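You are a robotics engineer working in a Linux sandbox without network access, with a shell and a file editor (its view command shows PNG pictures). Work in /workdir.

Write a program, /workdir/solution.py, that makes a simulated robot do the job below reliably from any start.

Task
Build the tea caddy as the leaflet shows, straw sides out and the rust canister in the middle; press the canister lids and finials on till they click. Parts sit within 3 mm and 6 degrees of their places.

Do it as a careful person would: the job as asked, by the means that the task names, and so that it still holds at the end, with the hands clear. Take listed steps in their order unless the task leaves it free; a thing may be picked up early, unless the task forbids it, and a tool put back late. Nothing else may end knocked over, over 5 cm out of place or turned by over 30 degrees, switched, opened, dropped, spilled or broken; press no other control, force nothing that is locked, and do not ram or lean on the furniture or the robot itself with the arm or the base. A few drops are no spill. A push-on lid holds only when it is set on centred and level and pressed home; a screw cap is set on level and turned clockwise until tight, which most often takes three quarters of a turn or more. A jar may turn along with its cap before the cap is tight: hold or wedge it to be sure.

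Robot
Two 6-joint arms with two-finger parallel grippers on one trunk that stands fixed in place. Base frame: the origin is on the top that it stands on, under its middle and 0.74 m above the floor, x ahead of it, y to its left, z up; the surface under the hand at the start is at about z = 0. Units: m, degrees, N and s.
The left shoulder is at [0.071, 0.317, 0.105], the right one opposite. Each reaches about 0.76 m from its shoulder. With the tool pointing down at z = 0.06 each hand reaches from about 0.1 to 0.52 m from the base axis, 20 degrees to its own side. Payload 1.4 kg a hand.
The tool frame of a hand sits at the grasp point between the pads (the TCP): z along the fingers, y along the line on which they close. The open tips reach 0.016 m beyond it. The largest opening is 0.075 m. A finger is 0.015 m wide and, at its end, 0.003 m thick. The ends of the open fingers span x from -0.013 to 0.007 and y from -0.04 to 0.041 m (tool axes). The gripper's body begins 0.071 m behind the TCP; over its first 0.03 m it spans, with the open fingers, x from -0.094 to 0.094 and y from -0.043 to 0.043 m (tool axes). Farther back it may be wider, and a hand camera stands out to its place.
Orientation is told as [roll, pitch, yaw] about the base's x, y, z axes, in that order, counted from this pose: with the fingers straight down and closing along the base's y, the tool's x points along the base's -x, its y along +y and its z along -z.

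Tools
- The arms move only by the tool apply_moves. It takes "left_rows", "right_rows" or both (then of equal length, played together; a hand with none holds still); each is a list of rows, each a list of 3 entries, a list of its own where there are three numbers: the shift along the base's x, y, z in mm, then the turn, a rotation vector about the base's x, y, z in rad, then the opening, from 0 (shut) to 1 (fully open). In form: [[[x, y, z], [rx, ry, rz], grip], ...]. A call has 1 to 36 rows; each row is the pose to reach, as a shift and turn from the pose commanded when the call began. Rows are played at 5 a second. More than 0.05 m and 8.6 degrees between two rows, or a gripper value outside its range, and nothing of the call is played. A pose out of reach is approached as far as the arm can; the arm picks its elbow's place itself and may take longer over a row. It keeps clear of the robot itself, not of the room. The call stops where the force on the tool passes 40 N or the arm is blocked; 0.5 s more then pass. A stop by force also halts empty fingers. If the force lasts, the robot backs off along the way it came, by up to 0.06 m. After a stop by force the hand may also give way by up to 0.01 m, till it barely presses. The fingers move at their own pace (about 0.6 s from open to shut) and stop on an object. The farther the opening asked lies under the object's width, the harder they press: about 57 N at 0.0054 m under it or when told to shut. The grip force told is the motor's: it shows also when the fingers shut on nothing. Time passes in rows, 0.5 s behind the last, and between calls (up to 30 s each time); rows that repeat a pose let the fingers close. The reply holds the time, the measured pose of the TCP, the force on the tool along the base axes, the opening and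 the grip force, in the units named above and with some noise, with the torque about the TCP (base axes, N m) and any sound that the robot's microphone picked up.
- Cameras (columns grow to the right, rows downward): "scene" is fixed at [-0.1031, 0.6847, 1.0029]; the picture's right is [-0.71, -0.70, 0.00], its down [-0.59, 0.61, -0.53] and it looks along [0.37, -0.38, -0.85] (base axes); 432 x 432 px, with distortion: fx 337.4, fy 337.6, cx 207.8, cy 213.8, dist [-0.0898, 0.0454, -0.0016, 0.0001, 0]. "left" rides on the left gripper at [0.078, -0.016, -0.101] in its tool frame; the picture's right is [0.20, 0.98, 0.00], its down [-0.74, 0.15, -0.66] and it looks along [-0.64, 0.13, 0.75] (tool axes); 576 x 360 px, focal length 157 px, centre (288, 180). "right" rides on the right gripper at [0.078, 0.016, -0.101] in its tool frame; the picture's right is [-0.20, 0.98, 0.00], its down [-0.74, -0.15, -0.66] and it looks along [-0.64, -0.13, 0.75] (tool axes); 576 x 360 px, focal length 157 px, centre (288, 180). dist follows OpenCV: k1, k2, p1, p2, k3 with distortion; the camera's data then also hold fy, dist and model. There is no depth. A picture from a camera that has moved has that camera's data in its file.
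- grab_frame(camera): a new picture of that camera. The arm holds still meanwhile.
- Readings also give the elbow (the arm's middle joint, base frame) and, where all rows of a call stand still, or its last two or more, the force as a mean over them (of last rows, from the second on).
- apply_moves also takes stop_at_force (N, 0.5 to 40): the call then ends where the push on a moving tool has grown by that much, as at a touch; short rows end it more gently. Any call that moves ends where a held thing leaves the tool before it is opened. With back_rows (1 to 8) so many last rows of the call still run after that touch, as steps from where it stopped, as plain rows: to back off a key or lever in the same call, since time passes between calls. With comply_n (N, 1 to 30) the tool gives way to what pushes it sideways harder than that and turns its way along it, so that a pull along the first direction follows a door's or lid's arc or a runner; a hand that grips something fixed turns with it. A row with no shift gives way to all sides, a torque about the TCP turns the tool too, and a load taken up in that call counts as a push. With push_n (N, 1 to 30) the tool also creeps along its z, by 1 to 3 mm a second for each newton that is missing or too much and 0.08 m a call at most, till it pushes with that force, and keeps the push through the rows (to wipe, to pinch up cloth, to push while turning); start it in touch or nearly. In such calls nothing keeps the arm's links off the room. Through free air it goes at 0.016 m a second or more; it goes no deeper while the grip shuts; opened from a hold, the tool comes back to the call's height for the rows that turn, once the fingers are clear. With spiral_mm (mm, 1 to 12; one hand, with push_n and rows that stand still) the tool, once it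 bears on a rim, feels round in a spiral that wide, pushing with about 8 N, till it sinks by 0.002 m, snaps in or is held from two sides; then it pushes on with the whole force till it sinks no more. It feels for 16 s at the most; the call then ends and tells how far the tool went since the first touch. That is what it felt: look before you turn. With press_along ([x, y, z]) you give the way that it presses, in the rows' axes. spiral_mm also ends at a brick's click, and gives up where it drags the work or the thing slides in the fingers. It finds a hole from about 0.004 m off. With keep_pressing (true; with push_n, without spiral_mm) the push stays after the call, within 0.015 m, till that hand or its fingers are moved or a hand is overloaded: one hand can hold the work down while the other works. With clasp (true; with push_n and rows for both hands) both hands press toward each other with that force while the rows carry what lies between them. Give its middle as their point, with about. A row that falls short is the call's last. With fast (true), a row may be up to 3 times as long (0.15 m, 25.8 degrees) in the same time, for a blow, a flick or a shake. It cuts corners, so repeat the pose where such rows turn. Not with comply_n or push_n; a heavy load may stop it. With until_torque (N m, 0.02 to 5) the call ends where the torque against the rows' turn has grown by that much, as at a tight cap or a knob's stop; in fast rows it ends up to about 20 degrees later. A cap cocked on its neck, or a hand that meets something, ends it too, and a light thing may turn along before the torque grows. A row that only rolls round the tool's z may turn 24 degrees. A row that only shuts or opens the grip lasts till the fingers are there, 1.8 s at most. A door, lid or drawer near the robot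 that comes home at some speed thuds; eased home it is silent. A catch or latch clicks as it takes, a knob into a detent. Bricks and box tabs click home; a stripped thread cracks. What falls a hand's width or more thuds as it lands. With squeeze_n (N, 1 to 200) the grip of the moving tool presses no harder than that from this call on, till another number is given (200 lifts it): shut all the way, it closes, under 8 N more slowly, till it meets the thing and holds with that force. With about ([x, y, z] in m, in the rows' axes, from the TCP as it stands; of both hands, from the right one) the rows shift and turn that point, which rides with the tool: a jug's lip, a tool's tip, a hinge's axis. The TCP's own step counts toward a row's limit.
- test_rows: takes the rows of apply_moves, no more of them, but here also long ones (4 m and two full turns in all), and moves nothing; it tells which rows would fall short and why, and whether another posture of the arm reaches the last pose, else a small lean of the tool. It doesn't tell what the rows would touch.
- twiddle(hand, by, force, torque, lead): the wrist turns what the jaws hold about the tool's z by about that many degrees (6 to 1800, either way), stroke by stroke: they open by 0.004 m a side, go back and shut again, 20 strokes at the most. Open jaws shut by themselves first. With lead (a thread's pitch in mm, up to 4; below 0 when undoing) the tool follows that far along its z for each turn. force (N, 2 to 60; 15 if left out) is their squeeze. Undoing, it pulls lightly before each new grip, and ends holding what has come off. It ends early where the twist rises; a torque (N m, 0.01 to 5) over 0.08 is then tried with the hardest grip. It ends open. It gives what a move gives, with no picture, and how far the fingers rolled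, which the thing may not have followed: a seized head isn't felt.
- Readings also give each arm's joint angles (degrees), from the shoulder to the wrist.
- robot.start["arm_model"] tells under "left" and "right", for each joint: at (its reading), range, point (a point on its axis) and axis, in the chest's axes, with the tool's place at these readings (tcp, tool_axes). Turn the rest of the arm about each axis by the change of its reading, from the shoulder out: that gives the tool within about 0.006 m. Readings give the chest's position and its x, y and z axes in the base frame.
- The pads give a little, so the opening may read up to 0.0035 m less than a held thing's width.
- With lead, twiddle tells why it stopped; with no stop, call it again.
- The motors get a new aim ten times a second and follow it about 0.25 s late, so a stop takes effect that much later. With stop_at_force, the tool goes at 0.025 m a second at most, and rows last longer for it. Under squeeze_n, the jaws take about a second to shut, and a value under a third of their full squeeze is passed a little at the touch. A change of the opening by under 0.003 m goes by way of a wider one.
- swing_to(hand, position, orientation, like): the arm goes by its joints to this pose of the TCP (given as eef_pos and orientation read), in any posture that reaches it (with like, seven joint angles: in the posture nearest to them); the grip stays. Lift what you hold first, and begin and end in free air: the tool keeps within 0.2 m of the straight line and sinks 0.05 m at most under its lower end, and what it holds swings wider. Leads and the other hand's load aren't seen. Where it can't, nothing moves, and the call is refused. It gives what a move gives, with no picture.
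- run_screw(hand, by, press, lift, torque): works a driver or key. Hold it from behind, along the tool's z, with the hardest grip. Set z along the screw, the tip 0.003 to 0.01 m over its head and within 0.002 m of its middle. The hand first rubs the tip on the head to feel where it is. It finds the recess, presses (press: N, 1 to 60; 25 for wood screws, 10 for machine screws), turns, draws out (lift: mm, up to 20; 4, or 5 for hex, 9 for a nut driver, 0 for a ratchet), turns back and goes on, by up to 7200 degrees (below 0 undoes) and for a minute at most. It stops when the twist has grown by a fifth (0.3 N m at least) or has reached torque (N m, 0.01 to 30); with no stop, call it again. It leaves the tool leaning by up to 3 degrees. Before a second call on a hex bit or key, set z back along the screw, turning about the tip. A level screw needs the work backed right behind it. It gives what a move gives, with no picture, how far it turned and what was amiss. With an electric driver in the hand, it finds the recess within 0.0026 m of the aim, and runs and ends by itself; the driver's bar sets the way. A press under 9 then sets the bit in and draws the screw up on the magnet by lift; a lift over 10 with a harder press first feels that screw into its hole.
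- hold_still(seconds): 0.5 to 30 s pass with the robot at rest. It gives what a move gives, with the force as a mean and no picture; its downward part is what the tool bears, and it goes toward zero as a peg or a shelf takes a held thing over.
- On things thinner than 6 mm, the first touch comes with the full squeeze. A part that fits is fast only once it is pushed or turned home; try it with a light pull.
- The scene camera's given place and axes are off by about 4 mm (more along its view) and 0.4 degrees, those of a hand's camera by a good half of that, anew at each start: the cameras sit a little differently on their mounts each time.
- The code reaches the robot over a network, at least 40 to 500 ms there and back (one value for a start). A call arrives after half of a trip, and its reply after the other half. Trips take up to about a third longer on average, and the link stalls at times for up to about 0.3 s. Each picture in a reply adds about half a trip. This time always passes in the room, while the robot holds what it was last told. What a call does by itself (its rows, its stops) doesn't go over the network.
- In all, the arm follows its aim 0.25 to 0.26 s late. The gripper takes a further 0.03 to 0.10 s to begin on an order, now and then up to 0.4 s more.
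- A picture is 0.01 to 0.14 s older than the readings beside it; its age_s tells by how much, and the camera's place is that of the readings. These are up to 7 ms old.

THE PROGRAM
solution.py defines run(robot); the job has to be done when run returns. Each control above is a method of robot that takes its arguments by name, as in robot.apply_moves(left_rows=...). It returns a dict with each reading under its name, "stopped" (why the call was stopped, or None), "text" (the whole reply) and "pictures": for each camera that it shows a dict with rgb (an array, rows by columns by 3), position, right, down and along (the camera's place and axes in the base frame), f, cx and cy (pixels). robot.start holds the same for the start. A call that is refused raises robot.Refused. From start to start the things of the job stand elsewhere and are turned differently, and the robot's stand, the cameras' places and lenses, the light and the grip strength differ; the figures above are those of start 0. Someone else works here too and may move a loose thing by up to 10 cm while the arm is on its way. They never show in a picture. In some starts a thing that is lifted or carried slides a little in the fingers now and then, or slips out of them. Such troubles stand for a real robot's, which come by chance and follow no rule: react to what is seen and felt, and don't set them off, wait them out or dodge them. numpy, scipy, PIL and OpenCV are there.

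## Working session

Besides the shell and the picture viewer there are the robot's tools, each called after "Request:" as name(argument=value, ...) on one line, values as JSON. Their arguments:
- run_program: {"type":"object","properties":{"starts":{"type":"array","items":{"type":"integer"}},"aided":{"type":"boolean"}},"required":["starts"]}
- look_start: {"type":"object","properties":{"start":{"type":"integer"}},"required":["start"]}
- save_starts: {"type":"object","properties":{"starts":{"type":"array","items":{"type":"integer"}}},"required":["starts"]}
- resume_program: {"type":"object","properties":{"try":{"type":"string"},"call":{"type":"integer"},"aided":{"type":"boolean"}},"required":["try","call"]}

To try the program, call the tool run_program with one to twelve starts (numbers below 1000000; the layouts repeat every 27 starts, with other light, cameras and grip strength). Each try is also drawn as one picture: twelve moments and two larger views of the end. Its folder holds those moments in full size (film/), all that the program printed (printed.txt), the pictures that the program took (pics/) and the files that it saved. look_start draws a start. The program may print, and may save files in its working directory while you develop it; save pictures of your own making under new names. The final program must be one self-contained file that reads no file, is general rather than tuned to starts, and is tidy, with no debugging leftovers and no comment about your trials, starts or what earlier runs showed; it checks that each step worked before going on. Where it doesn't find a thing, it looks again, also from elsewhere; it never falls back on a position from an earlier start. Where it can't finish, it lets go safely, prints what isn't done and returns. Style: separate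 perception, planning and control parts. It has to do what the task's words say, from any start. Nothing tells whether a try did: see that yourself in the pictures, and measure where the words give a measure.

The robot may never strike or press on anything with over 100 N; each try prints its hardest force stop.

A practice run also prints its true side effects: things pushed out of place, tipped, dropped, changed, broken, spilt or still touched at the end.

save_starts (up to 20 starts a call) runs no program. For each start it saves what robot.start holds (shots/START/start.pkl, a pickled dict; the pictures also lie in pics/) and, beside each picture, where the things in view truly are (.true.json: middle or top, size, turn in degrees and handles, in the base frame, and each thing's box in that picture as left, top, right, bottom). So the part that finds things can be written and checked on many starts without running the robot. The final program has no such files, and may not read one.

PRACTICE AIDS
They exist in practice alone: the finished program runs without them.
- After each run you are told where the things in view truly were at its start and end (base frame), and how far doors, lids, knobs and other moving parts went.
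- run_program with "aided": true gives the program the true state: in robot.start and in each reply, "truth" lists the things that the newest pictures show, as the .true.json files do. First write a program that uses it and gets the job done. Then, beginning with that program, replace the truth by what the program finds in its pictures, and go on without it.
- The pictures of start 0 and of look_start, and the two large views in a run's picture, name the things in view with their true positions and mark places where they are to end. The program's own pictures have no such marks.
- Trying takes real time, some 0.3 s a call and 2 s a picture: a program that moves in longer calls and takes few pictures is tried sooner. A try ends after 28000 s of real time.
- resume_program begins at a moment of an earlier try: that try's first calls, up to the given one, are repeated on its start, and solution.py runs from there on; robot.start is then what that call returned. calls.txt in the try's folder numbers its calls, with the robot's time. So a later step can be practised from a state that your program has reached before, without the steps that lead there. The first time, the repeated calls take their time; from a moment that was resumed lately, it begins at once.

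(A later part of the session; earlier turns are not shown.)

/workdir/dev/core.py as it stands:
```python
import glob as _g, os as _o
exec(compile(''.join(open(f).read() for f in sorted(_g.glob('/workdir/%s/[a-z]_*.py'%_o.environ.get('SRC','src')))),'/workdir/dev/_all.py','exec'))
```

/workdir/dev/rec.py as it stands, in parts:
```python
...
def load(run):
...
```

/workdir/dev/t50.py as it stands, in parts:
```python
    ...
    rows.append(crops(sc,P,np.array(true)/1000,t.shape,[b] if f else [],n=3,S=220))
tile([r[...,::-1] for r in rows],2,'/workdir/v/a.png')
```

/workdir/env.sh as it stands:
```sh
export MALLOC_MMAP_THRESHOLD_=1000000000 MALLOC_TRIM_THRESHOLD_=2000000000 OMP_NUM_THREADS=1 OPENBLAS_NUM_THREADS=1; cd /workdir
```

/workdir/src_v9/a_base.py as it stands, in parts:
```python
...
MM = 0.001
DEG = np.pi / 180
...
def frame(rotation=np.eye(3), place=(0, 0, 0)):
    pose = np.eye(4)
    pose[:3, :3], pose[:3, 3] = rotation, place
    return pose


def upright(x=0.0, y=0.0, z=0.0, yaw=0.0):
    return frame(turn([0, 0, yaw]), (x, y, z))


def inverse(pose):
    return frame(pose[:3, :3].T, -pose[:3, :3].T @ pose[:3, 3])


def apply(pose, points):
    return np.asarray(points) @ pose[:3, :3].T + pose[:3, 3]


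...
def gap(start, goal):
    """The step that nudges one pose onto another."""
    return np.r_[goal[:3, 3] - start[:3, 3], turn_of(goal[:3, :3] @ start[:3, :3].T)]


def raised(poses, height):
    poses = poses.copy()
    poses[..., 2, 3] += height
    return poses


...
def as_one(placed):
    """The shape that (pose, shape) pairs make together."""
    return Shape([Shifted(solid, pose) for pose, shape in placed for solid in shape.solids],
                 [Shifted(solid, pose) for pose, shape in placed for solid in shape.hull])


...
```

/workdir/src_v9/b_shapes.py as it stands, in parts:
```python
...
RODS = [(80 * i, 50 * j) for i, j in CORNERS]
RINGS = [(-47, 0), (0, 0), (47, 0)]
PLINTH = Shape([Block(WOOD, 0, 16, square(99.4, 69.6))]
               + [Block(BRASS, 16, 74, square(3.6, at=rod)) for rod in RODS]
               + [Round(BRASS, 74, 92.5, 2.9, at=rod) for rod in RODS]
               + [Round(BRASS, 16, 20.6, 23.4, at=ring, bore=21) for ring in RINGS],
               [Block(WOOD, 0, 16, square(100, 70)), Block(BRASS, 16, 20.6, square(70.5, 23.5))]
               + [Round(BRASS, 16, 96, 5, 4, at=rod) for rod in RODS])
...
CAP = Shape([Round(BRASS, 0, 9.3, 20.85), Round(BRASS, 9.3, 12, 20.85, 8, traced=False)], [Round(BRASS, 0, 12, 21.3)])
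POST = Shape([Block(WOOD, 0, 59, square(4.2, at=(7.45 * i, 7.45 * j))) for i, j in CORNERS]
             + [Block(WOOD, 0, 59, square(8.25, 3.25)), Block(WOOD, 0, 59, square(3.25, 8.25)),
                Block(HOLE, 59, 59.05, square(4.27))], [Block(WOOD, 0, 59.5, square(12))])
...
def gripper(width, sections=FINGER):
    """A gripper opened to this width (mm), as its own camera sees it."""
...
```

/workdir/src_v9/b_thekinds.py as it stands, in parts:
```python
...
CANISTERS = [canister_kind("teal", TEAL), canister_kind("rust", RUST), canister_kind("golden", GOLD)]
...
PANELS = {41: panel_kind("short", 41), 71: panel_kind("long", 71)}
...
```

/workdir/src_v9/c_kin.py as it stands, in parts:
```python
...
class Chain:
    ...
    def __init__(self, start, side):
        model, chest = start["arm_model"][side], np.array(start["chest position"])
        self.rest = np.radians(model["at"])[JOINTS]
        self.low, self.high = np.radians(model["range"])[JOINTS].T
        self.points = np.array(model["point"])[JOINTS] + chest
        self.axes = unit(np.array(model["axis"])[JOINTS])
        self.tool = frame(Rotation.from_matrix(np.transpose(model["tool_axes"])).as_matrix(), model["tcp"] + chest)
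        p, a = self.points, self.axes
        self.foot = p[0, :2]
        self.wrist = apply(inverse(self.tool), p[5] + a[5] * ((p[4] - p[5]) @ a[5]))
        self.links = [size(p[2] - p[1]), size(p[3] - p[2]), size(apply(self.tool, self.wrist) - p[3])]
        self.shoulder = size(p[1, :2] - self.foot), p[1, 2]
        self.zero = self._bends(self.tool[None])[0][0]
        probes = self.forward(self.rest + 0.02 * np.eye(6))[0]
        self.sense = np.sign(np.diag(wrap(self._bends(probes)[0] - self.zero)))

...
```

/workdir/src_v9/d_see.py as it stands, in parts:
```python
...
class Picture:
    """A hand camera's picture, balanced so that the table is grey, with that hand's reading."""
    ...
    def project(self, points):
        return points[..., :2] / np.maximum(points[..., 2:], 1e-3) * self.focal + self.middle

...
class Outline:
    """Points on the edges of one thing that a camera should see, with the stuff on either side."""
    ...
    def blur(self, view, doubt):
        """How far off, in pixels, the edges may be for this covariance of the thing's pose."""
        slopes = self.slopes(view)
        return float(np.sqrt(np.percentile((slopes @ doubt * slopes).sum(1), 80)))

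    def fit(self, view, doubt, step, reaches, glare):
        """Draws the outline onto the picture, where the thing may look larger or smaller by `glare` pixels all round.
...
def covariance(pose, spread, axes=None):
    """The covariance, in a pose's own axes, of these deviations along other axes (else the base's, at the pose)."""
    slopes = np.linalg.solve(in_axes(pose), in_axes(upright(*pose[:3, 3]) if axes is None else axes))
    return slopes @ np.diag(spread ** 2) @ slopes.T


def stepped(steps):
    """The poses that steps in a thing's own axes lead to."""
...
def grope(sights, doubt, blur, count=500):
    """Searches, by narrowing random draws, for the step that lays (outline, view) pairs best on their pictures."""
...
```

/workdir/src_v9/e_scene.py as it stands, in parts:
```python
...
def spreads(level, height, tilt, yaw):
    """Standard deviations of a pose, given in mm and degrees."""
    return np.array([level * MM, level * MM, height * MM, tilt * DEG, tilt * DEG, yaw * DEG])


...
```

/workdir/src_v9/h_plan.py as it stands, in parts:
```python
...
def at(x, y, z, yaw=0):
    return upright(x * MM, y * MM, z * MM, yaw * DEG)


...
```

Request:
run_program(starts=[102,103,104,105,106,107])

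```text
start 102: the program ran to its end; ended at 927 s after 771 calls; force stops 0; side effects: none; picture: runs/038_start102/film.png
truly, at the start (base frame, m): caddy plinth middle [0.34, 0.23, 0.048], turned -90.0 degrees; teal tea canister middle [0.152, 0.433, 0.021], turned 174.0 degrees; rust tea canister middle [0.587, 0.508, 0.021], turned 177.0 degrees; golden tea canister middle [0.378, 0.665, 0.021], turned 141.0 degrees; grooved post middle [0.256, 0.59, 0.03], turned -147.0 degrees; grooved post middle [0.453, 0.537, 0.03], turned -86.0 degrees; grooved post middle [0.507, 0.155, 0.03], turned -48.0 degrees; grooved post middle [0.197, 0.319, 0.03], turned 102.0 degrees; short straw panel middle [0.378, 0.437, 0.035], turned -99.0 degrees; short straw panel middle [0.418, 0.43, 0.035], turned -99.0 degrees; long straw panel middle [0.457, 0.424, 0.035], turned -99.0 degrees; long straw panel middle [0.497, 0.418, 0.035], turned -99.0 degrees; caddy collar middle [0.348, 0.021, 0.005], turned 6.0 degrees; sunburst lid middle [0.515, -0.008, 0.016], turned 90.0 degrees; canister lid middle [0.346, -0.132, 0.006], turned 113.0 degrees; canister lid middle [0.611, -0.089, 0.006], turned 57.0 degrees
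truly, at the end (base frame, m): caddy plinth middle [0.34, 0.23, 0.048], turned -90.0 degrees; grooved post middle [0.29, 0.31, 0.048], turned -180.0 degrees; grooved post middle [0.39, 0.15, 0.048], turned -1.0 degrees; grooved post middle [0.29, 0.15, 0.048], turned 179.0 degrees; short straw panel middle [0.341, 0.149, 0.048], turned 0.0 degrees; long straw panel middle [0.29, 0.23, 0.048], turned -90.0 degrees; caddy collar middle [0.34, 0.229, 0.083], turned -90.0 degrees; sunburst lid middle [0.341, 0.228, 0.097], turned 90.0 degrees; brass finial middle [0.39, 0.15, 0.1], turned 176.0 degrees; brass finial middle [0.29, 0.15, 0.1], turned 139.0 degrees; brass finial middle [0.29, 0.31, 0.1], turned 110.0 degrees; brass finial middle [0.39, 0.31, 0.1], turned -58.0 degrees
The tea caddy is built.

start 103: the program ran to its end; ended at 946 s after 567 calls; force stops 1, the hardest at 41 N; side effects: none; picture: runs/038_start103/film.png
truly, at the start (base frame, m): caddy plinth middle [0.378, 0.233, 0.048], turned 178.0 degrees; teal tea canister middle [0.521, 0.661, 0.021], turned 58.0 degrees; rust tea canister middle [0.148, 0.388, 0.021], turned -122.0 degrees; golden tea canister middle [0.416, 0.694, 0.021], turned -116.0 degrees; grooved post middle [0.261, 0.56, 0.03], turned 156.0 degrees; grooved post middle [0.111, 0.526, 0.03], turned 17.0 degrees; grooved post middle [0.507, 0.469, 0.03], turned -88.0 degrees; grooved post middle [0.491, 0.555, 0.03], turned -150.0 degrees; short straw panel middle [0.294, 0.447, 0.035], turned -102.0 degrees; short straw panel middle [0.333, 0.439, 0.035], turned -102.0 degrees; long straw panel middle [0.373, 0.431, 0.035], turned -102.0 degrees; long straw panel middle [0.412, 0.423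, 0.035], turned -102.0 degrees; caddy collar middle [0.32, 0.022, 0.005], turned -80.0 degrees; sunburst lid middle [0.506, -0.063, 0.016], turned -146.0 degrees; canister lid middle [0.437, -0.323, 0.006], turned 151.0 degrees; canister lid middle [0.16, -0.067, 0.006], turned 148.0 degrees
truly, at the end (base frame, m): caddy plinth middle [0.384, 0.209, 0.083], turned 32.0 degrees; teal tea canister middle [0.389, 0.247, 0.083], turned -92.0 degrees; rust tea canister middle [0.38, 0.205, 0.077], turned 13.0 degrees; golden tea canister middle [0.34, 0.176, 0.062], turned 52.0 degrees; grooved post middle [0.476, 0.207, 0.106], turned -57.0 degrees; grooved post middle [0.423, 0.292, 0.106], turned 121.0 degrees; grooved post middle [0.346, 0.126, 0.06], turned 129.0 degrees; grooved post middle [0.293, 0.211, 0.06], turned 25.0 degrees; short straw panel middle [0.449, 0.249, 0.105], turned 122.0 degrees; short straw panel middle [0.318, 0.168, 0.059], turned -58.0 degrees; long straw panel middle [0.442, 0.368, 0.045], turned -110.0 degrees; long straw panel middle [0.476, 0.355, 0.035], turned -109.0 degrees; caddy collar middle [0.32, 0.021, 0.005], turned -80.0 degrees; sunburst lid middle [0.506, -0.063, 0.016], turned -146.0 degrees; canister lid middle [0.37, 0.197, 0.095], turned 164.0 degrees; canister lid middle [0.369, 0.254, 0.077], turned 76.0 degrees
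Cannot go on: the plinth is nowhere to be seen
Not done: short panels, long panels, collar, finials, sunburst lid

start 104: the program ran to its end; ended at 1385 s after 788 calls; force stops 0; side effects: none; picture: runs/038_start104/film.png
truly, at the start (base frame, m): caddy plinth middle [0.332, 0.185, 0.048], turned 6.0 degrees; teal tea canister middle [0.248, 0.732, 0.021], turned 81.0 degrees; rust tea canister middle [0.572, 0.626, 0.021], turned -125.0 degrees; golden tea canister middle [0.12, 0.574, 0.021], turned -87.0 degrees; grooved post middle [0.484, 0.579, 0.03], turned 125.0 degrees; grooved post middle [0.39, 0.385, 0.03], turned 149.0 degrees; grooved post middle [0.367, 0.445, 0.03], turned 46.0 degrees; grooved post middle [0.663, 0.476, 0.03], turned 102.0 degrees; short straw panel middle [0.183, 0.437, 0.035], turned -83.0 degrees; short straw panel middle [0.223, 0.442, 0.035], turned -83.0 degrees; long straw panel middle [0.263, 0.447, 0.035], turned -83.0 degrees; long straw panel middle [0.302, 0.452, 0.035], turned -83.0 degrees; caddy collar middle [0.262, -0.023, 0.005], turned -82.0 degrees; sunburst lid middle [0.431, -0.043, 0.016], turned -92.0 degrees; canister lid middle [0.192, -0.249, 0.006], turned -174.0 degrees; canister lid middle [0.286, -0.172, 0.006], turned 127.0 degrees
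truly, at the end (base frame, m): caddy plinth middle [0.332, 0.185, 0.048], turned 6.0 degrees; grooved post middle [0.405, 0.244, 0.048], turned 97.0 degrees; grooved post middle [0.246, 0.226, 0.048], turned 6.0 degrees; long straw panel middle [0.326, 0.235, 0.048], turned -174.0 degrees; caddy collar middle [0.331, 0.185, 0.083], turned 7.0 degrees; sunburst lid middle [0.332, 0.184, 0.097], turned 7.0 degrees; brass finial middle [0.258, 0.127, 0.1], turned 7.0 degrees; brass finial middle [0.247, 0.226, 0.1], turned 41.0 degrees; brass finial middle [0.406, 0.244, 0.1], turned -6.0 degrees; brass finial middle [0.417, 0.145, 0.1], turned 60.0 degrees; panel rack middle [0.243, 0.444, 0.009], turned -82.0 degrees
The tea caddy is built.

start 105: the program ran to its end; ended at 1084 s after 816 calls; force stops 0; side effects: none; picture: runs/038_start105/film.png
truly, at the start (base frame, m): caddy plinth middle [0.323, 0.214, 0.048], turned -83.0 degrees; teal tea canister middle [0.243, 0.612, 0.021], turned 48.0 degrees; rust tea canister middle [0.469, 0.501, 0.021], turned 99.0 degrees; golden tea canister middle [0.545, 0.467, 0.021], turned 59.0 degrees; grooved post middle [0.493, 0.589, 0.03], turned -98.0 degrees; grooved post middle [0.455, 0.701, 0.03], turned -164.0 degrees; grooved post middle [0.285, 0.392, 0.03], turned 71.0 degrees; grooved post middle [0.481, 0.226, 0.03], turned 99.0 degrees; short straw panel middle [0.275, 0.48, 0.035], turned -98.0 degrees; short straw panel middle [0.314, 0.474, 0.035], turned -98.0 degrees; long straw panel middle [0.354, 0.469, 0.035], turned -98.0 degrees; long straw panel middle [0.393, 0.463, 0.035], turned -98.0 degrees; caddy collar middle [0.297, -0.015, 0.005], turned -87.0 degrees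; sunburst lid middle [0.434, -0.084, 0.016], turned 93.0 degrees; canister lid middle [0.146, -0.248, 0.006], turned 3.0 degrees; canister lid middle [0.611, -0.071, 0.006], turned 169.0 degrees
truly, at the end (base frame, m): caddy plinth middle [0.323, 0.214, 0.048], turned -83.0 degrees; grooved post middle [0.383, 0.141, 0.048], turned -85.0 degrees; grooved post middle [0.283, 0.128, 0.048], turned -173.0 degrees; grooved post middle [0.264, 0.287, 0.048], turned 94.0 degrees; short straw panel middle [0.334, 0.135, 0.048], turned 7.0 degrees; long straw panel middle [0.273, 0.207, 0.048], turned -83.0 degrees; caddy collar middle [0.323, 0.214, 0.083], turned -83.0 degrees; sunburst lid middle [0.323, 0.214, 0.097], turned 97.0 degrees; brass finial middle [0.382, 0.141, 0.1], turned -113.0 degrees; brass finial middle [0.363, 0.299, 0.1], turned -101.0 degrees; brass finial middle [0.263, 0.287, 0.1], turned -75.0 degrees; brass finial middle [0.283, 0.128, 0.1], turned -100.0 degrees; thick pale wedge middle [0.295, -0.577, 0.009], turned 178.0 degrees
The tea caddy is built.

start 106: the program ran to its end; ended at 1073 s after 757 calls; force stops 0; side effects: none; picture: runs/038_start106/film.png
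truly, at the start (base frame, m): caddy plinth middle [0.259, 0.25, 0.048], turned 13.0 degrees; teal tea canister middle [0.374, 0.716, 0.021], turned -143.0 degrees; rust tea canister middle [0.488, 0.562, 0.021], turned 96.0 degrees; golden tea canister middle [0.267, 0.555, 0.021], turned 171.0 degrees; grooved post middle [0.58, 0.529, 0.03], turned 142.0 degrees; grooved post middle [0.508, 0.383, 0.03], turned -84.0 degrees; grooved post middle [0.485, 0.292, 0.03], turned 14.0 degrees; grooved post middle [0.45, 0.393, 0.03], turned 76.0 degrees; short straw panel middle [0.27, 0.465, 0.035], turned -90.0 degrees; short straw panel middle [0.31, 0.465, 0.035], turned -90.0 degrees; long straw panel middle [0.35, 0.465, 0.035], turned -90.0 degrees; long straw panel middle [0.39, 0.465, 0.035], turned -90.0 degrees; caddy collar middle [0.22, 0.021, 0.005], turned -16.0 degrees; sunburst lid middle [0.525, -0.136, 0.016], turned -84.0 degrees; canister lid middle [0.196, -0.119, 0.006], turned 96.0 degrees; canister lid middle [0.359, -0.285, 0.006], turned -25.0 degrees
truly, at the end (base frame, m): caddy plinth middle [0.259, 0.25, 0.048], turned 13.0 degrees; grooved post middle [0.17, 0.281, 0.048], turned 101.0 degrees; grooved post middle [0.192, 0.184, 0.048], turned -168.0 degrees; grooved post middle [0.348, 0.219, 0.048], turned 11.0 degrees; short straw panel middle [0.181, 0.232, 0.048], turned -77.0 degrees; long straw panel middle [0.27, 0.201, 0.048], turned 13.0 degrees; caddy collar middle [0.259, 0.25, 0.083], turned 13.0 degrees; sunburst lid middle [0.259, 0.25, 0.097], turned 13.0 degrees; brass finial middle [0.192, 0.184, 0.1], turned -27.0 degrees; brass finial middle [0.326, 0.317, 0.1], turned -66.0 degrees; brass finial middle [0.348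, 0.219, 0.1], turned -120.0 degrees; brass finial middle [0.17, 0.281, 0.1], turned 119.0 degrees
The tea caddy is built.

start 107: the program ran to its end; ended at 1222 s after 1088 calls; force stops 0; side effects: none; picture: runs/038_start107/film.png
truly, at the start (base frame, m): caddy plinth middle [0.257, 0.236, 0.048], turned 75.0 degrees; teal tea canister middle [0.483, 0.448, 0.021], turned -7.0 degrees; rust tea canister middle [0.121, 0.415, 0.021], turned 100.0 degrees; golden tea canister middle [0.37, 0.621, 0.021], turned -9.0 degrees; grooved post middle [0.576, 0.702, 0.03], turned 75.0 degrees; grooved post middle [0.539, 0.512, 0.03], turned 104.0 degrees; grooved post middle [0.134, 0.533, 0.03], turned 41.0 degrees; grooved post middle [0.454, 0.571, 0.03], turned 37.0 degrees; short straw panel middle [0.285, 0.467, 0.035], turned -94.0 degrees; short straw panel middle [0.325, 0.464, 0.035], turned -94.0 degrees; long straw panel middle [0.365, 0.461, 0.035], turned -94.0 degrees; long straw panel middle [0.405, 0.458, 0.035], turned -94.0 degrees; caddy collar middle [0.297, -0.017, 0.005], turned -95.0 degrees; sunburst lid middle [0.462, 0.036, 0.016], turned 3.0 degrees; canister lid middle [0.116, 0.072, 0.006], turned -7.0 degrees; canister lid middle [0.363, -0.194, 0.006], turned 48.0 degrees
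truly, at the end (base frame, m): caddy plinth middle [0.257, 0.236, 0.048], turned 75.0 degrees; grooved post middle [0.23, 0.326, 0.048], turned 75.0 degrees; grooved post middle [0.188, 0.172, 0.048], turned 73.0 degrees; grooved post middle [0.285, 0.146, 0.048], turned -15.0 degrees; short straw panel middle [0.237, 0.159, 0.048], turned -15.0 degrees; long straw panel middle [0.21, 0.25, 0.048], turned -105.0 degrees; caddy collar middle [0.258, 0.236, 0.083], turned -105.0 degrees; sunburst lid middle [0.258, 0.235, 0.097], turned 75.0 degrees; brass finial middle [0.188, 0.172, 0.1], turned -120.0 degrees; brass finial middle [0.326, 0.3, 0.1], turned -16.0 degrees; brass finial middle [0.23, 0.326, 0.1], turned -2.0 degrees; brass finial middle [0.285, 0.146, 0.1], turned 43.0 degrees
The tea caddy is built.
```

```bash
. /workdir/env.sh; ls runs/038_start103 runs/038_start103/film; ls runs/038_start103/pics | tail -70 | tr '\n' ' '; cat runs/038_start103/printed.txt; grep -n -i "stop" runs/038_start103/calls.txt | cut -c1-250| head; sed -n 1,5p runs/038_start103/calls.txt | cut -c1-300
```

```text
runs/038_start103:
calls.txt
film
film.png
pics
printed.txt
solution.py

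runs/038_start103/film:
00_0s.png
01_28s.png
02_96s.png
03_122s.png
04_170s.png
05_214s.png
06_301s.png
07_373s.png
08_521s.png
09_650s.png
10_862s.png
11_946s.png
506_left.json 506_left.png 517_left.json 517_left.png 520_left.json 520_left.png 523_left.json 523_left.png 525_left.json 525_left.png 527_left.json 527_left.png 535_left.json 535_left.png 537_left.json 537_left.png 540_left.json 540_left.png 550_left.json 550_left.png 552_left.json 552_left.png 554_left.json 554_left.png 558_left.json 558_left.png 561_left.json 561_left.png 565_left.json 565_left.png 567_left.json 567_left.png 569_left.json 569_left.png 571_left.json 571_left.png 574_left.json 574_left.png 577_left.json 577_left.png 579_left.json 579_left.png 581_left.json 581_left.png 584_left.json 584_left.png 588_right.json 588_right.png 590_right.json 590_right.png 594_left.json 594_left.png 596_left.json 596_left.png 600_right.json 600_right.png 602_right.json 602_right.png 605_left.json 605_left.png 607_left.json 607_left.png 610_left.json 610_left.png 612_left.json 612_left.png 614_left.json 614_left.png 616_left.json 616_left.png Cannot go on: the plinth is nowhere to be seen
Not done: short panels, long panels, collar, finials, sunburst lid
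1 1.5 s apply_moves
2 7.7 s apply_moves
3 7.8 s grab_frame
4 10.0 s apply_moves
5 10.1 s grab_frame
```

View /workdir/runs/038_start103/film.png

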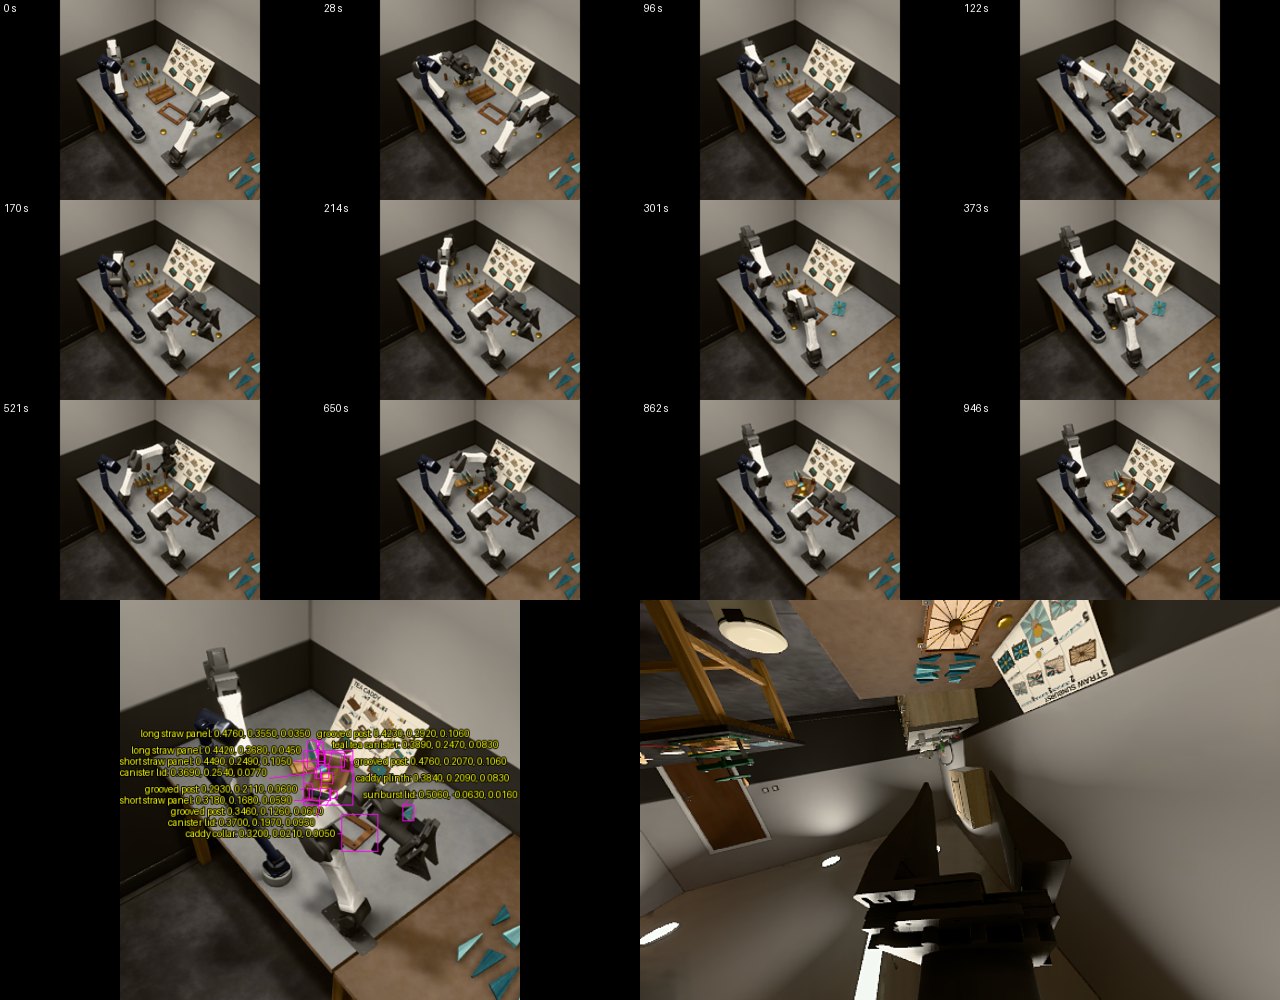

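```bash
. /workdir/env.sh; awk '$2>640' runs/038_start103/calls.txt | awk '{printf "%s:%s:%s ", $1,$2,substr($4,1,1)}'; echo; ls runs/038_start103/pics/*.png | sed 's/.*\///' | tail -62 | tr '\n' ' '; cat runs/038_start103/pics/525_left.json; cat dev/rec.py; cat > dev/sheet.py <<'EOF'
# sheet.py RUN first last [cols] [scale]
import sys,glob,cv2,numpy as np,json
run,a,b=sys.argv[1],int(sys.argv[2]),int(sys.argv[3]); cols=int(sys.argv[4]) if len(sys.argv)>4 else 3; s=float(sys.argv[5]) if len(sys.argv)>5 else 1
F=[f for f in sorted(glob.glob(f'/workdir/runs/{run}/pics/*.png'),key=lambda f:int(f.split('/')[-1].split('_')[0])) if a<=int(f.split('/')[-1].split('_')[0])<=b]
T=[]
for f in F:
    im=cv2.resize(cv2.imread(f),None,fx=s,fy=s,interpolation=cv2.INTER_AREA if s<1 else cv2.INTER_CUBIC); j=json.load(open(f[:-3]+'json'))
    cv2.putText(im,f.split('/')[-1][:-4]+' '+str(np.round(np.array(j.get('position',[0]))*1000).astype(int)),(4,14),0,.45,(0,255,255),1); T.append(im)
while len(T)%cols: T.append(T[0]*0)
cv2.imwrite('/workdir/v/a.png',np.vstack([np.hstack(T[i:i+cols]) for i in range(0,len(T),cols)]))
EOF
python dev/sheet.py 038_start103 500 558 3
```

```text
461:640.8:a 462:641.7:a 463:641.8:g 464:643.0:a 465:643.9:a 466:645.3:a 467:646.6:a 468:649.9:a 469:651.6:a 470:652.8:a 471:654.0:a 472:655.7:a 473:655.8:g 474:657.1:a 475:658.8:a 476:659.0:g 477:674.0:a 478:675.0:a 479:675.2:g 480:676.6:a 481:676.8:g 482:678.8:a 483:678.9:g 484:680.1:a 485:681.5:a 486:682.6:a 487:683.8:a 488:685.2:a 489:687.5:a 490:687.6:g 491:691.8:a 492:692.0:g 493:693.6:a 494:695.7:a 495:695.8:g 496:698.0:a 497:699.9:a 498:701.7:a 499:703.4:a 500:706.4:a 501:707.8:a 502:710.4:a 503:711.3:a 504:713.1:a 505:713.2:g 506:716.5:a 507:716.6:g 508:720.5:a 509:720.8:g 510:724.9:a 511:727.9:a 512:728.0:g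 513:729.3:a 514:732.0:a 515:732.1:g 516:736.5:a 517:741.5:a 518:744.0:a 519:744.1:g 520:748.2:a 521:748.4:g 522:752.1:a 523:752.3:g 524:762.2:a 525:762.4:g 526:765.4:a 527:765.5:g 528:768.8:a 529:772.5:a 530:772.6:g 531:775.1:a 532:775.3:g 533:786.1:a 534:786.2:g 535:790.1:a 536:794.6:a 537:794.7:g 538:809.0:a 539:816.4:a 540:816.6:g 541:820.6:a 542:820.8:g 543:831.1:a 544:838.2:a 545:842.4:a 546:842.5:g 547:847.6:a 548:847.8:g 549:861.8:a 550:866.1:a 551:866.3:g 552:870.0:a 553:870.1:g 554:884.2:a 555:890.0:a 556:890.2:g 557:894.2:a 558:894.4:g 559:910.1:a 560:910.3:g 561:912.9:a 562:913.0:g 563:927.9:a 564:928.0:g 565:930.9:a 566:931.0:g 567:945.9:a 
403_left.png 406_left.png 416_left.png 419_left.png 422_left.png 424_left.png 426_left.png 435_left.png 437_left.png 440_left.png 449_left.png 452_left.png 456_left.png 458_left.png 460_left.png 466_left.png 468_left.png 471_left.png 477_left.png 480_left.png 484_left.png 486_left.png 488_left.png 495_left.png 497_left.png 500_left.png 503_left.png 506_left.png 517_left.png 520_left.png 523_left.png 525_left.png 527_left.png 535_left.png 537_left.png 540_left.png 550_left.png 552_left.png 554_left.png 558_left.png 561_left.png 565_left.png 567_left.png 569_left.png 571_left.png 574_left.png 577_left.png 579_left.png 581_left.png 584_left.png 588_right.png 590_right.png 594_left.png 596_left.png 600_right.png 602_right.png 605_left.png 607_left.png 610_left.png 612_left.png 614_left.png 616_left.png {"position": [0.4653, 0.1481, 0.2134], "right": [-0.9741, -0.2249, -0.025], "down": [-0.1817, 0.7115, 0.6787], "along": [-0.1348, 0.6657, -0.734], "f": 157.1, "cx": 288.0, "cy": 180.0, "age_s": 0.02}# records every call of a run (development only)
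import pickle,time,cv2,numpy as np
def log(*a): print(*a,file=open('log.txt','a'))
class Rec:
    def __init__(s,robot):
        s._r=robot; s.start=robot.start; s.Refused=robot.Refused; s.n=0; s.last=s.start; s.f=open('calls.pkl','wb'); pickle.dump(('start',{},s.start),s.f)
    def __getattr__(s,name):
        def call(**kw):
            s.n+=1; t=time.time(); rep=getattr(s._r,name)(**kw); s.last=rep
            if s.n%100==0: s.f=open(f'calls{s.n:05d}.pkl','wb')
            pickle.dump((name,kw,{k:v for k,v in rep.items()}),s.f); s.f.flush(); return rep
        return call
def load(run):
    import glob; out=[]
    for name in sorted(glob.glob(f'/workdir/runs/{run}/calls*.pkl')):
        f=open(name,'rb')
        while True:
            try: out.append(pickle.load(f))
            except (EOFError,pickle.UnpicklingError): break
    return out
```

View /workdir/v/a.png

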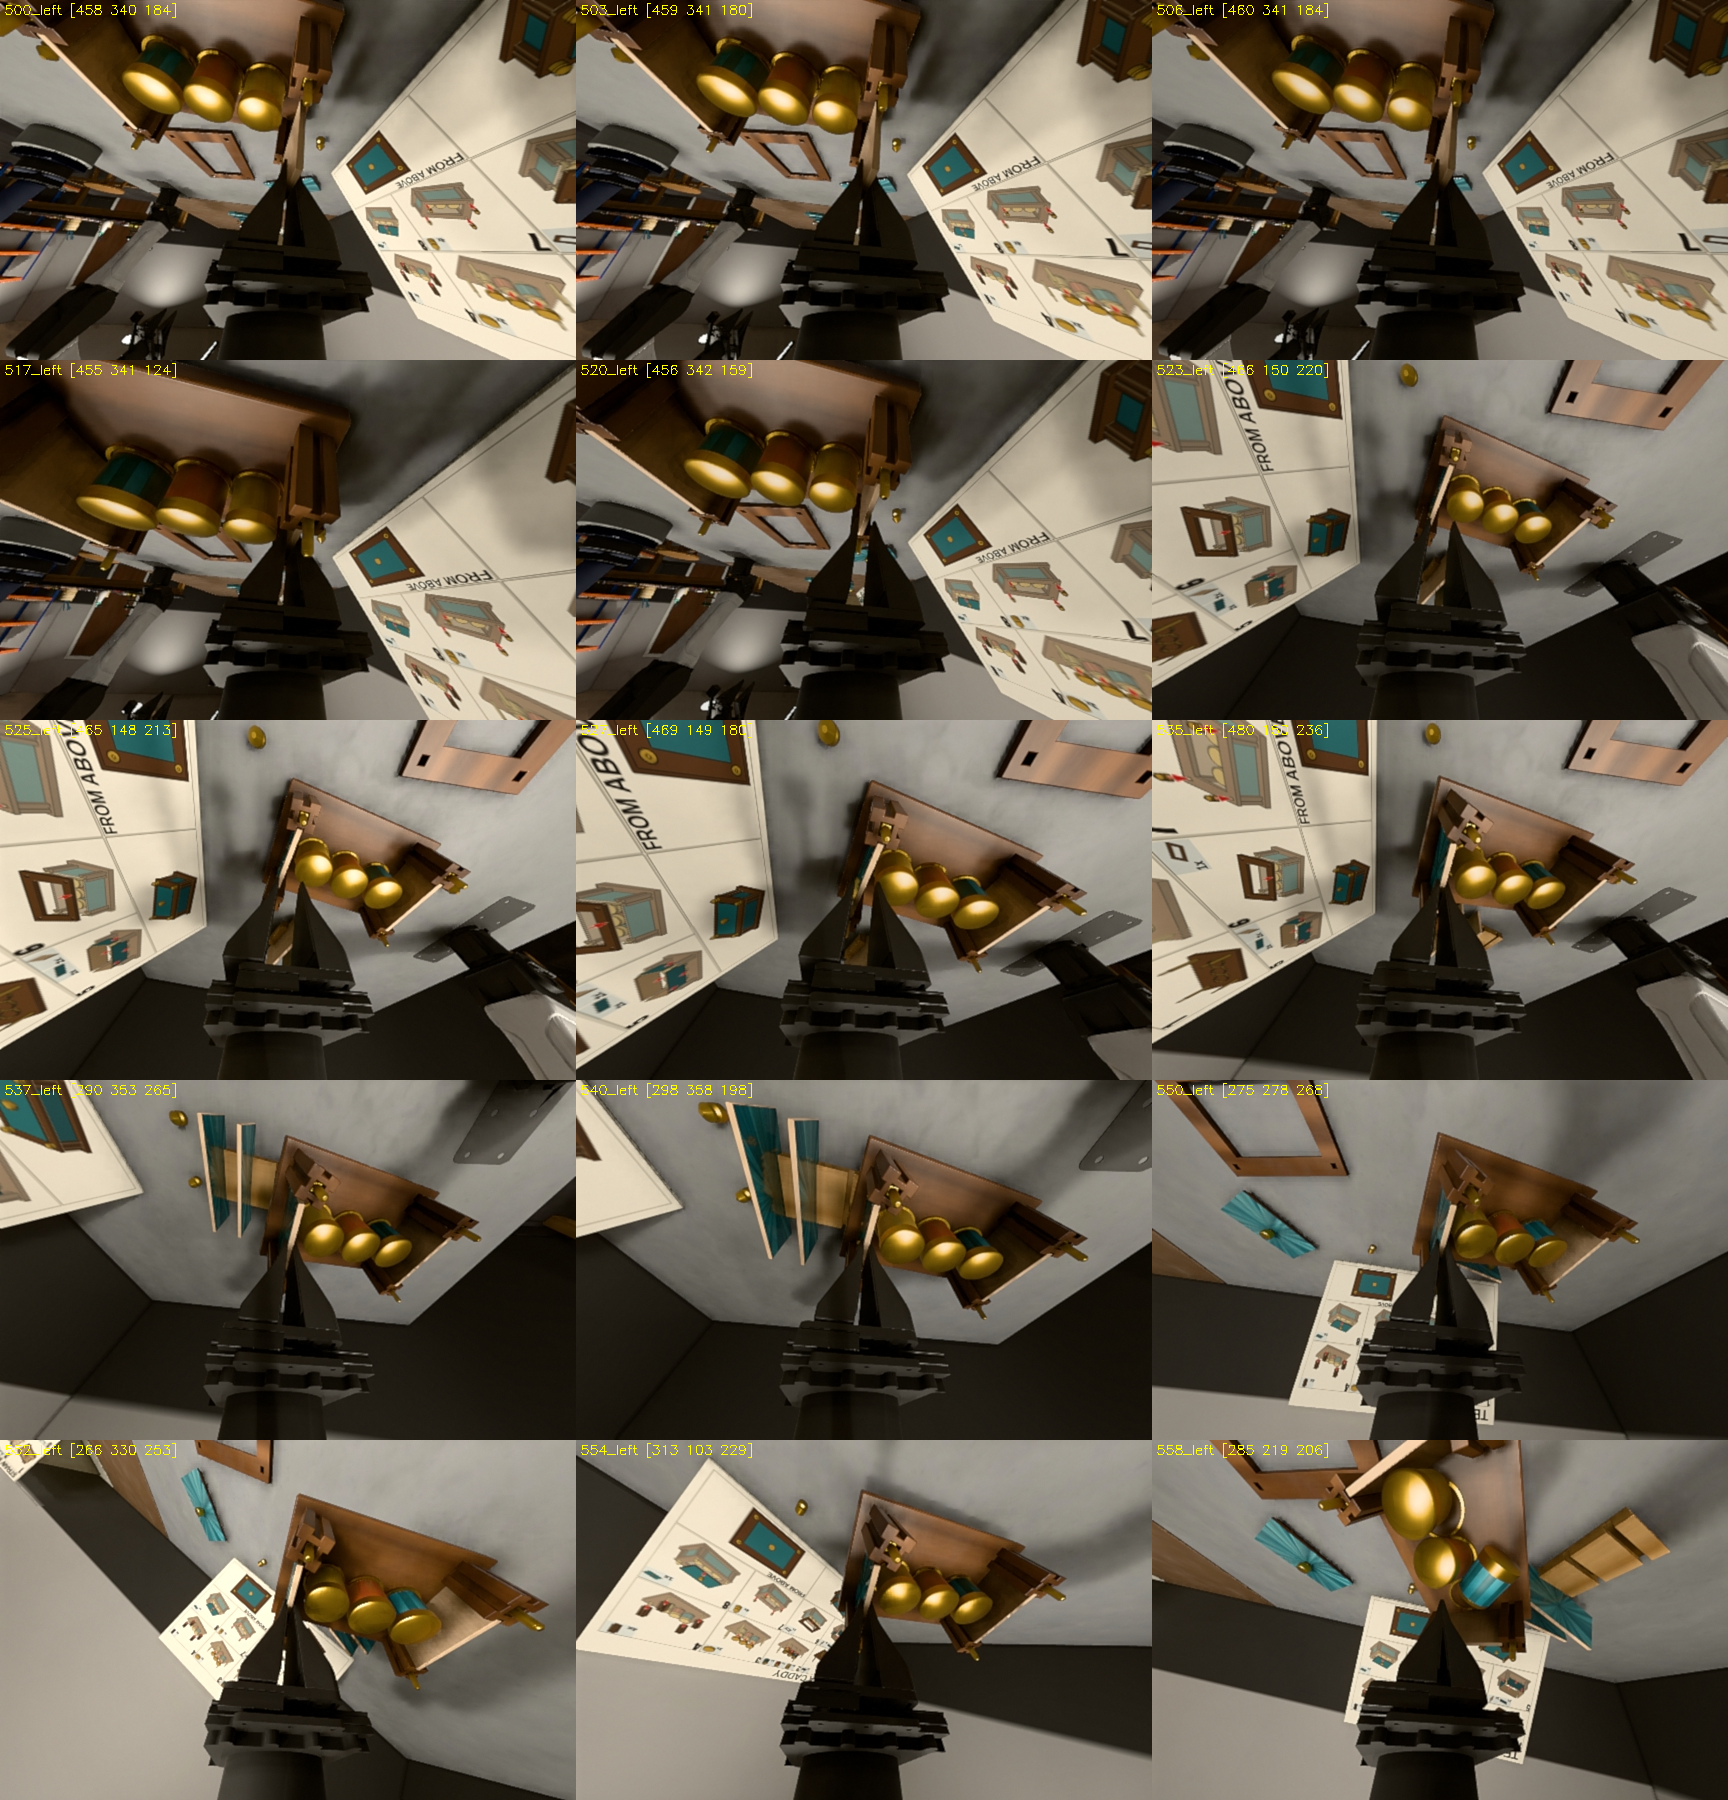

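```bash
. /workdir/env.sh; cd dev; cat dv.py | head -60; cat > t60.py <<'EOF'
from dv import *
import json,types
np.set_printoptions(precision=2,floatmode='fixed',suppress=True)
U=np.r_[[1000]*3,[1/DEG]*3]
def pic(run,n,width=0.012):
    j=json.load(open(f'/workdir/runs/{run}/pics/{n}_left.json')); j['rgb']=cv2.imread(f'/workdir/runs/{run}/pics/{n}_left.png')[...,::-1]
    p=Picture(j,types.SimpleNamespace(reading=None,grey=None)); p.camera=frame(Rotation.from_matrix(np.transpose([j['right'],j['down'],j['along']])).as_matrix(),j['position'])
    loc=frame(Rotation.from_matrix(np.transpose([[0.20, 0.98, 0.00],[-0.74, 0.15, -0.66],[-0.64, 0.13, 0.75]])).as_matrix(),[0.078, -0.016, -0.101])
    p.own=[(p.camera@inverse(loc),gripper(width*1000))]; return p
rows=[]
for n,w in ((517,.005),(520,.012),(523,.019),(525,.019),(527,.019)):
    p=pic('038_start103',n,w); P=upright(.378,.233,0,178*DEG)
    parts=[(at(*r,17.7),POST) for r in RODS]+[(at(*r,17.7),k.shape) for r,k in zip(RINGS[::-1],CANISTERS)]+[(at(*r,55),CAP) for r in RINGS]
    pans=[(at(80,0,17.7,90),PANELS[41].shape),(at(-80,0,17.7,270),PANELS[41].shape)]
    whole=as_one([(np.eye(4),PLINTH)]+parts+pans[:1])
    for sp in (spreads(8,8,3,3),spreads(3,3,1,1),spreads(1,1,.5,.5)):
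        o=Outline(p,p.camera,[(P,whole),(P@pans[1][0],pans[1][1])]+p.own,0); v=inverse(p.camera)@P; d=covariance(P,sp)
        st,sc=grope([(o,v)],d,o.blur(v,d),1500); st,_,sh=o.fit(v,d,st,(4,3,2,1.5),.2); P=P@stepped(st)
    print(n,'plinth',round(sc,2),round(sh,2))
    placed=[(P,whole)]
    for h0 in (0,4,8):
        Q=P@raised(pans[1][0],h0*MM)
        o=Outline(p,p.camera,[(Q,pans[1][1])]+placed+p.own,0); v=inverse(p.camera)@Q; d=covariance(Q,spreads(.3,4,1,1))
        if o.bold.sum()<8: print('   few',o.bold.sum()); continue
        st,sc=grope([(o,v)],d,o.blur(v,d)); st,I,sh=o.fit(v,d,st,(4,3,2,1.5),.2); Q=Q@stepped(st)
        print('   ',h0,o.bold.sum(),round(sc,2),round(sh,2),gap(pans[1][0],inverse(P)@Q)*U,np.sqrt(np.diag(np.linalg.inv(I+np.linalg.inv(d))))*U)
    im=cv2.resize(p.image[...,::-1].clip(0,255).astype(np.uint8),None,fx=4,fy=4,interpolation=cv2.INTER_CUBIC); im=(255*(im/255.)**.7).astype(np.uint8)
    Q=P@pans[1][0]; A=[(Q,pans[1][1])]+placed+p.own
    for i,c in ((0,(0,0,255)),(1,(0,255,0))):
        o=Outline(p,p.camera,A,i)
        for x,y in p.project(apply(inverse(p.camera)@A[i][0],o.points)): cv2.circle(im,(int(x*4+2),int(y*4+2)),1,c,-1)
    rows.append(im[150:1000,900:1500])
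cv2.imwrite('/workdir/v/a.png',np.hstack([rows[0],rows[1],rows[4]]))
EOF
python t60.py
```

```text
# development helpers
import sys; sys.path.insert(0,'/workdir/dev')
from core import *
import pickle,time
np.set_printoptions(linewidth=220,suppress=True,precision=2)
def tile(ims,cols,path):
    H=max(i.shape[0] for i in ims); W=max(i.shape[1] for i in ims); o=np.zeros((H*((len(ims)+cols-1)//cols),W*cols,3),np.uint8)
    for k,i in enumerate(ims): o[(k//cols)*H:(k//cols)*H+i.shape[0],(k%cols)*W:(k%cols)*W+i.shape[1]]=i
    cv2.imwrite(path,o)
def overlay(scene,pic,scale=2,around=None,half=40,things=None,label=''):
    im=np.clip((pic.image[...,::-1]/255.)**0.7*255,0,255).astype(np.uint8)
    im=cv2.resize(im,None,fx=scale,fy=scale,interpolation=cv2.INTER_CUBIC); lens=inverse(pic.hand.camera.pose)
    for t in things or scene.bodies(pic):
        try: o=scene.outline(pic,t)
        except Exception as e: continue
        if not len(o): continue
        off,cl=o.match(lens@t.pose,1.5)
        for uv,c,f in zip(pic.project(apply(lens@t.pose,o.points)),cl,off):
            p=((uv+.5)*scale-.5).round().astype(int)
            cv2.rectangle(im,tuple(p),tuple(p+(1 if scale>3 else 0)),(0,255,0) if c>0.15 and abs(f)<.9 else (255,0,255),-1)
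    if around is not None:
        u,v=pic.project(apply(lens,around)).astype(int); u=np.clip(u,half,576-half); v=np.clip(v,half,360-half); im=im[(v-half)*scale:(v+half)*scale,(u-half)*scale:(u+half)*scale]
    im=np.ascontiguousarray(im[::-1,::-1]); cv2.putText(im,label,(3,14),0,.45,(0,255,255),1); return im
def fake_reply(e,side):
    return {side+'_orientation':Rotation.from_matrix(e['R']@FINGERS_DOWN).as_euler('xyz',degrees=True),side+'_eef_pos':e['p'],side+'_gripper_width':e['w']}
def truth_pose(t): return upright(*t['centre'][:2],t['foot_top_z'][0],t['yaw']*DEG)
517 plinth 0.39 0.5
    0 22 0.57 0.64 [ 0.02  0.14 -2.66  0.24  1.21  0.70] [0.31 0.30 1.22 0.52 0.86 0.75]
    4 22 0.53 0.73 [ 0.03  0.22 -0.12  0.39  1.69  1.35] [0.31 0.30 1.16 0.53 0.84 0.66]
    8 22 0.48 0.64 [-0.04  0.41  0.44  0.46  1.95  1.30] [0.31 0.30 1.17 0.57 0.87 0.68]
520 plinth 0.45 0.61
    0 60 0.72 0.7 [ 0.11  0.01 -0.12  0.06  0.70 -0.26] [0.31 0.27 0.72 0.32 0.96 0.35]
    4 62 0.71 0.71 [ 0.03  0.21  0.26 -0.55  0.90 -0.18] [0.31 0.27 0.74 0.32 0.73 0.31]
    8 63 0.68 0.7 [-0.06  0.42  0.28 -0.55  1.01 -0.20] [0.31 0.27 0.73 0.32 0.61 0.30]
523 plinth 0.59 0.78
    0 64 0.62 0.86 [ 0.18 -0.12  2.81 -0.01  0.16 -0.18] [0.31 0.23 2.42 0.42 0.76 0.35]
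    4 66 0.63 0.86 [ 0.07 -0.06  5.44 -0.03 -0.03 -0.26] [0.31 0.23 2.46 0.42 0.77 0.34]
    8 70 0.61 0.83 [-0.05  0.00  8.17 -0.03 -0.21 -0.32] [0.31 0.23 2.47 0.41 0.78 0.34]
525 plinth 0.57 0.78
    0 62 0.71 0.97 [ 0.22 -0.12  3.10 -0.13 -0.04 -0.38] [0.30 0.22 2.33 0.38 0.72 0.33]
    4 67 0.7 0.93 [ 0.10 -0.00  5.05 -0.51 -0.10 -0.38] [0.30 0.22 2.28 0.37 0.65 0.33]
    8 72 0.7 0.88 [-0.02  0.08  7.32 -0.66 -0.23 -0.43] [0.30 0.22 2.32 0.37 0.68 0.33]
527 plinth 0.54 0.74
    0 77 0.62 0.82 [ 0.12 -0.03  1.49 -0.30 -0.10 -0.66] [0.30 0.23 1.92 0.40 0.67 0.30]
    4 83 0.61 0.8 [-0.03  0.08  3.19 -0.50 -0.21 -0.69] [0.30 0.22 1.93 0.40 0.67 0.30]
    8 87 0.61 0.78 [-0.19  0.12  5.65 -0.12 -0.47 -0.69] [0.30 0.22 1.90 0.39 0.66 0.31]
```

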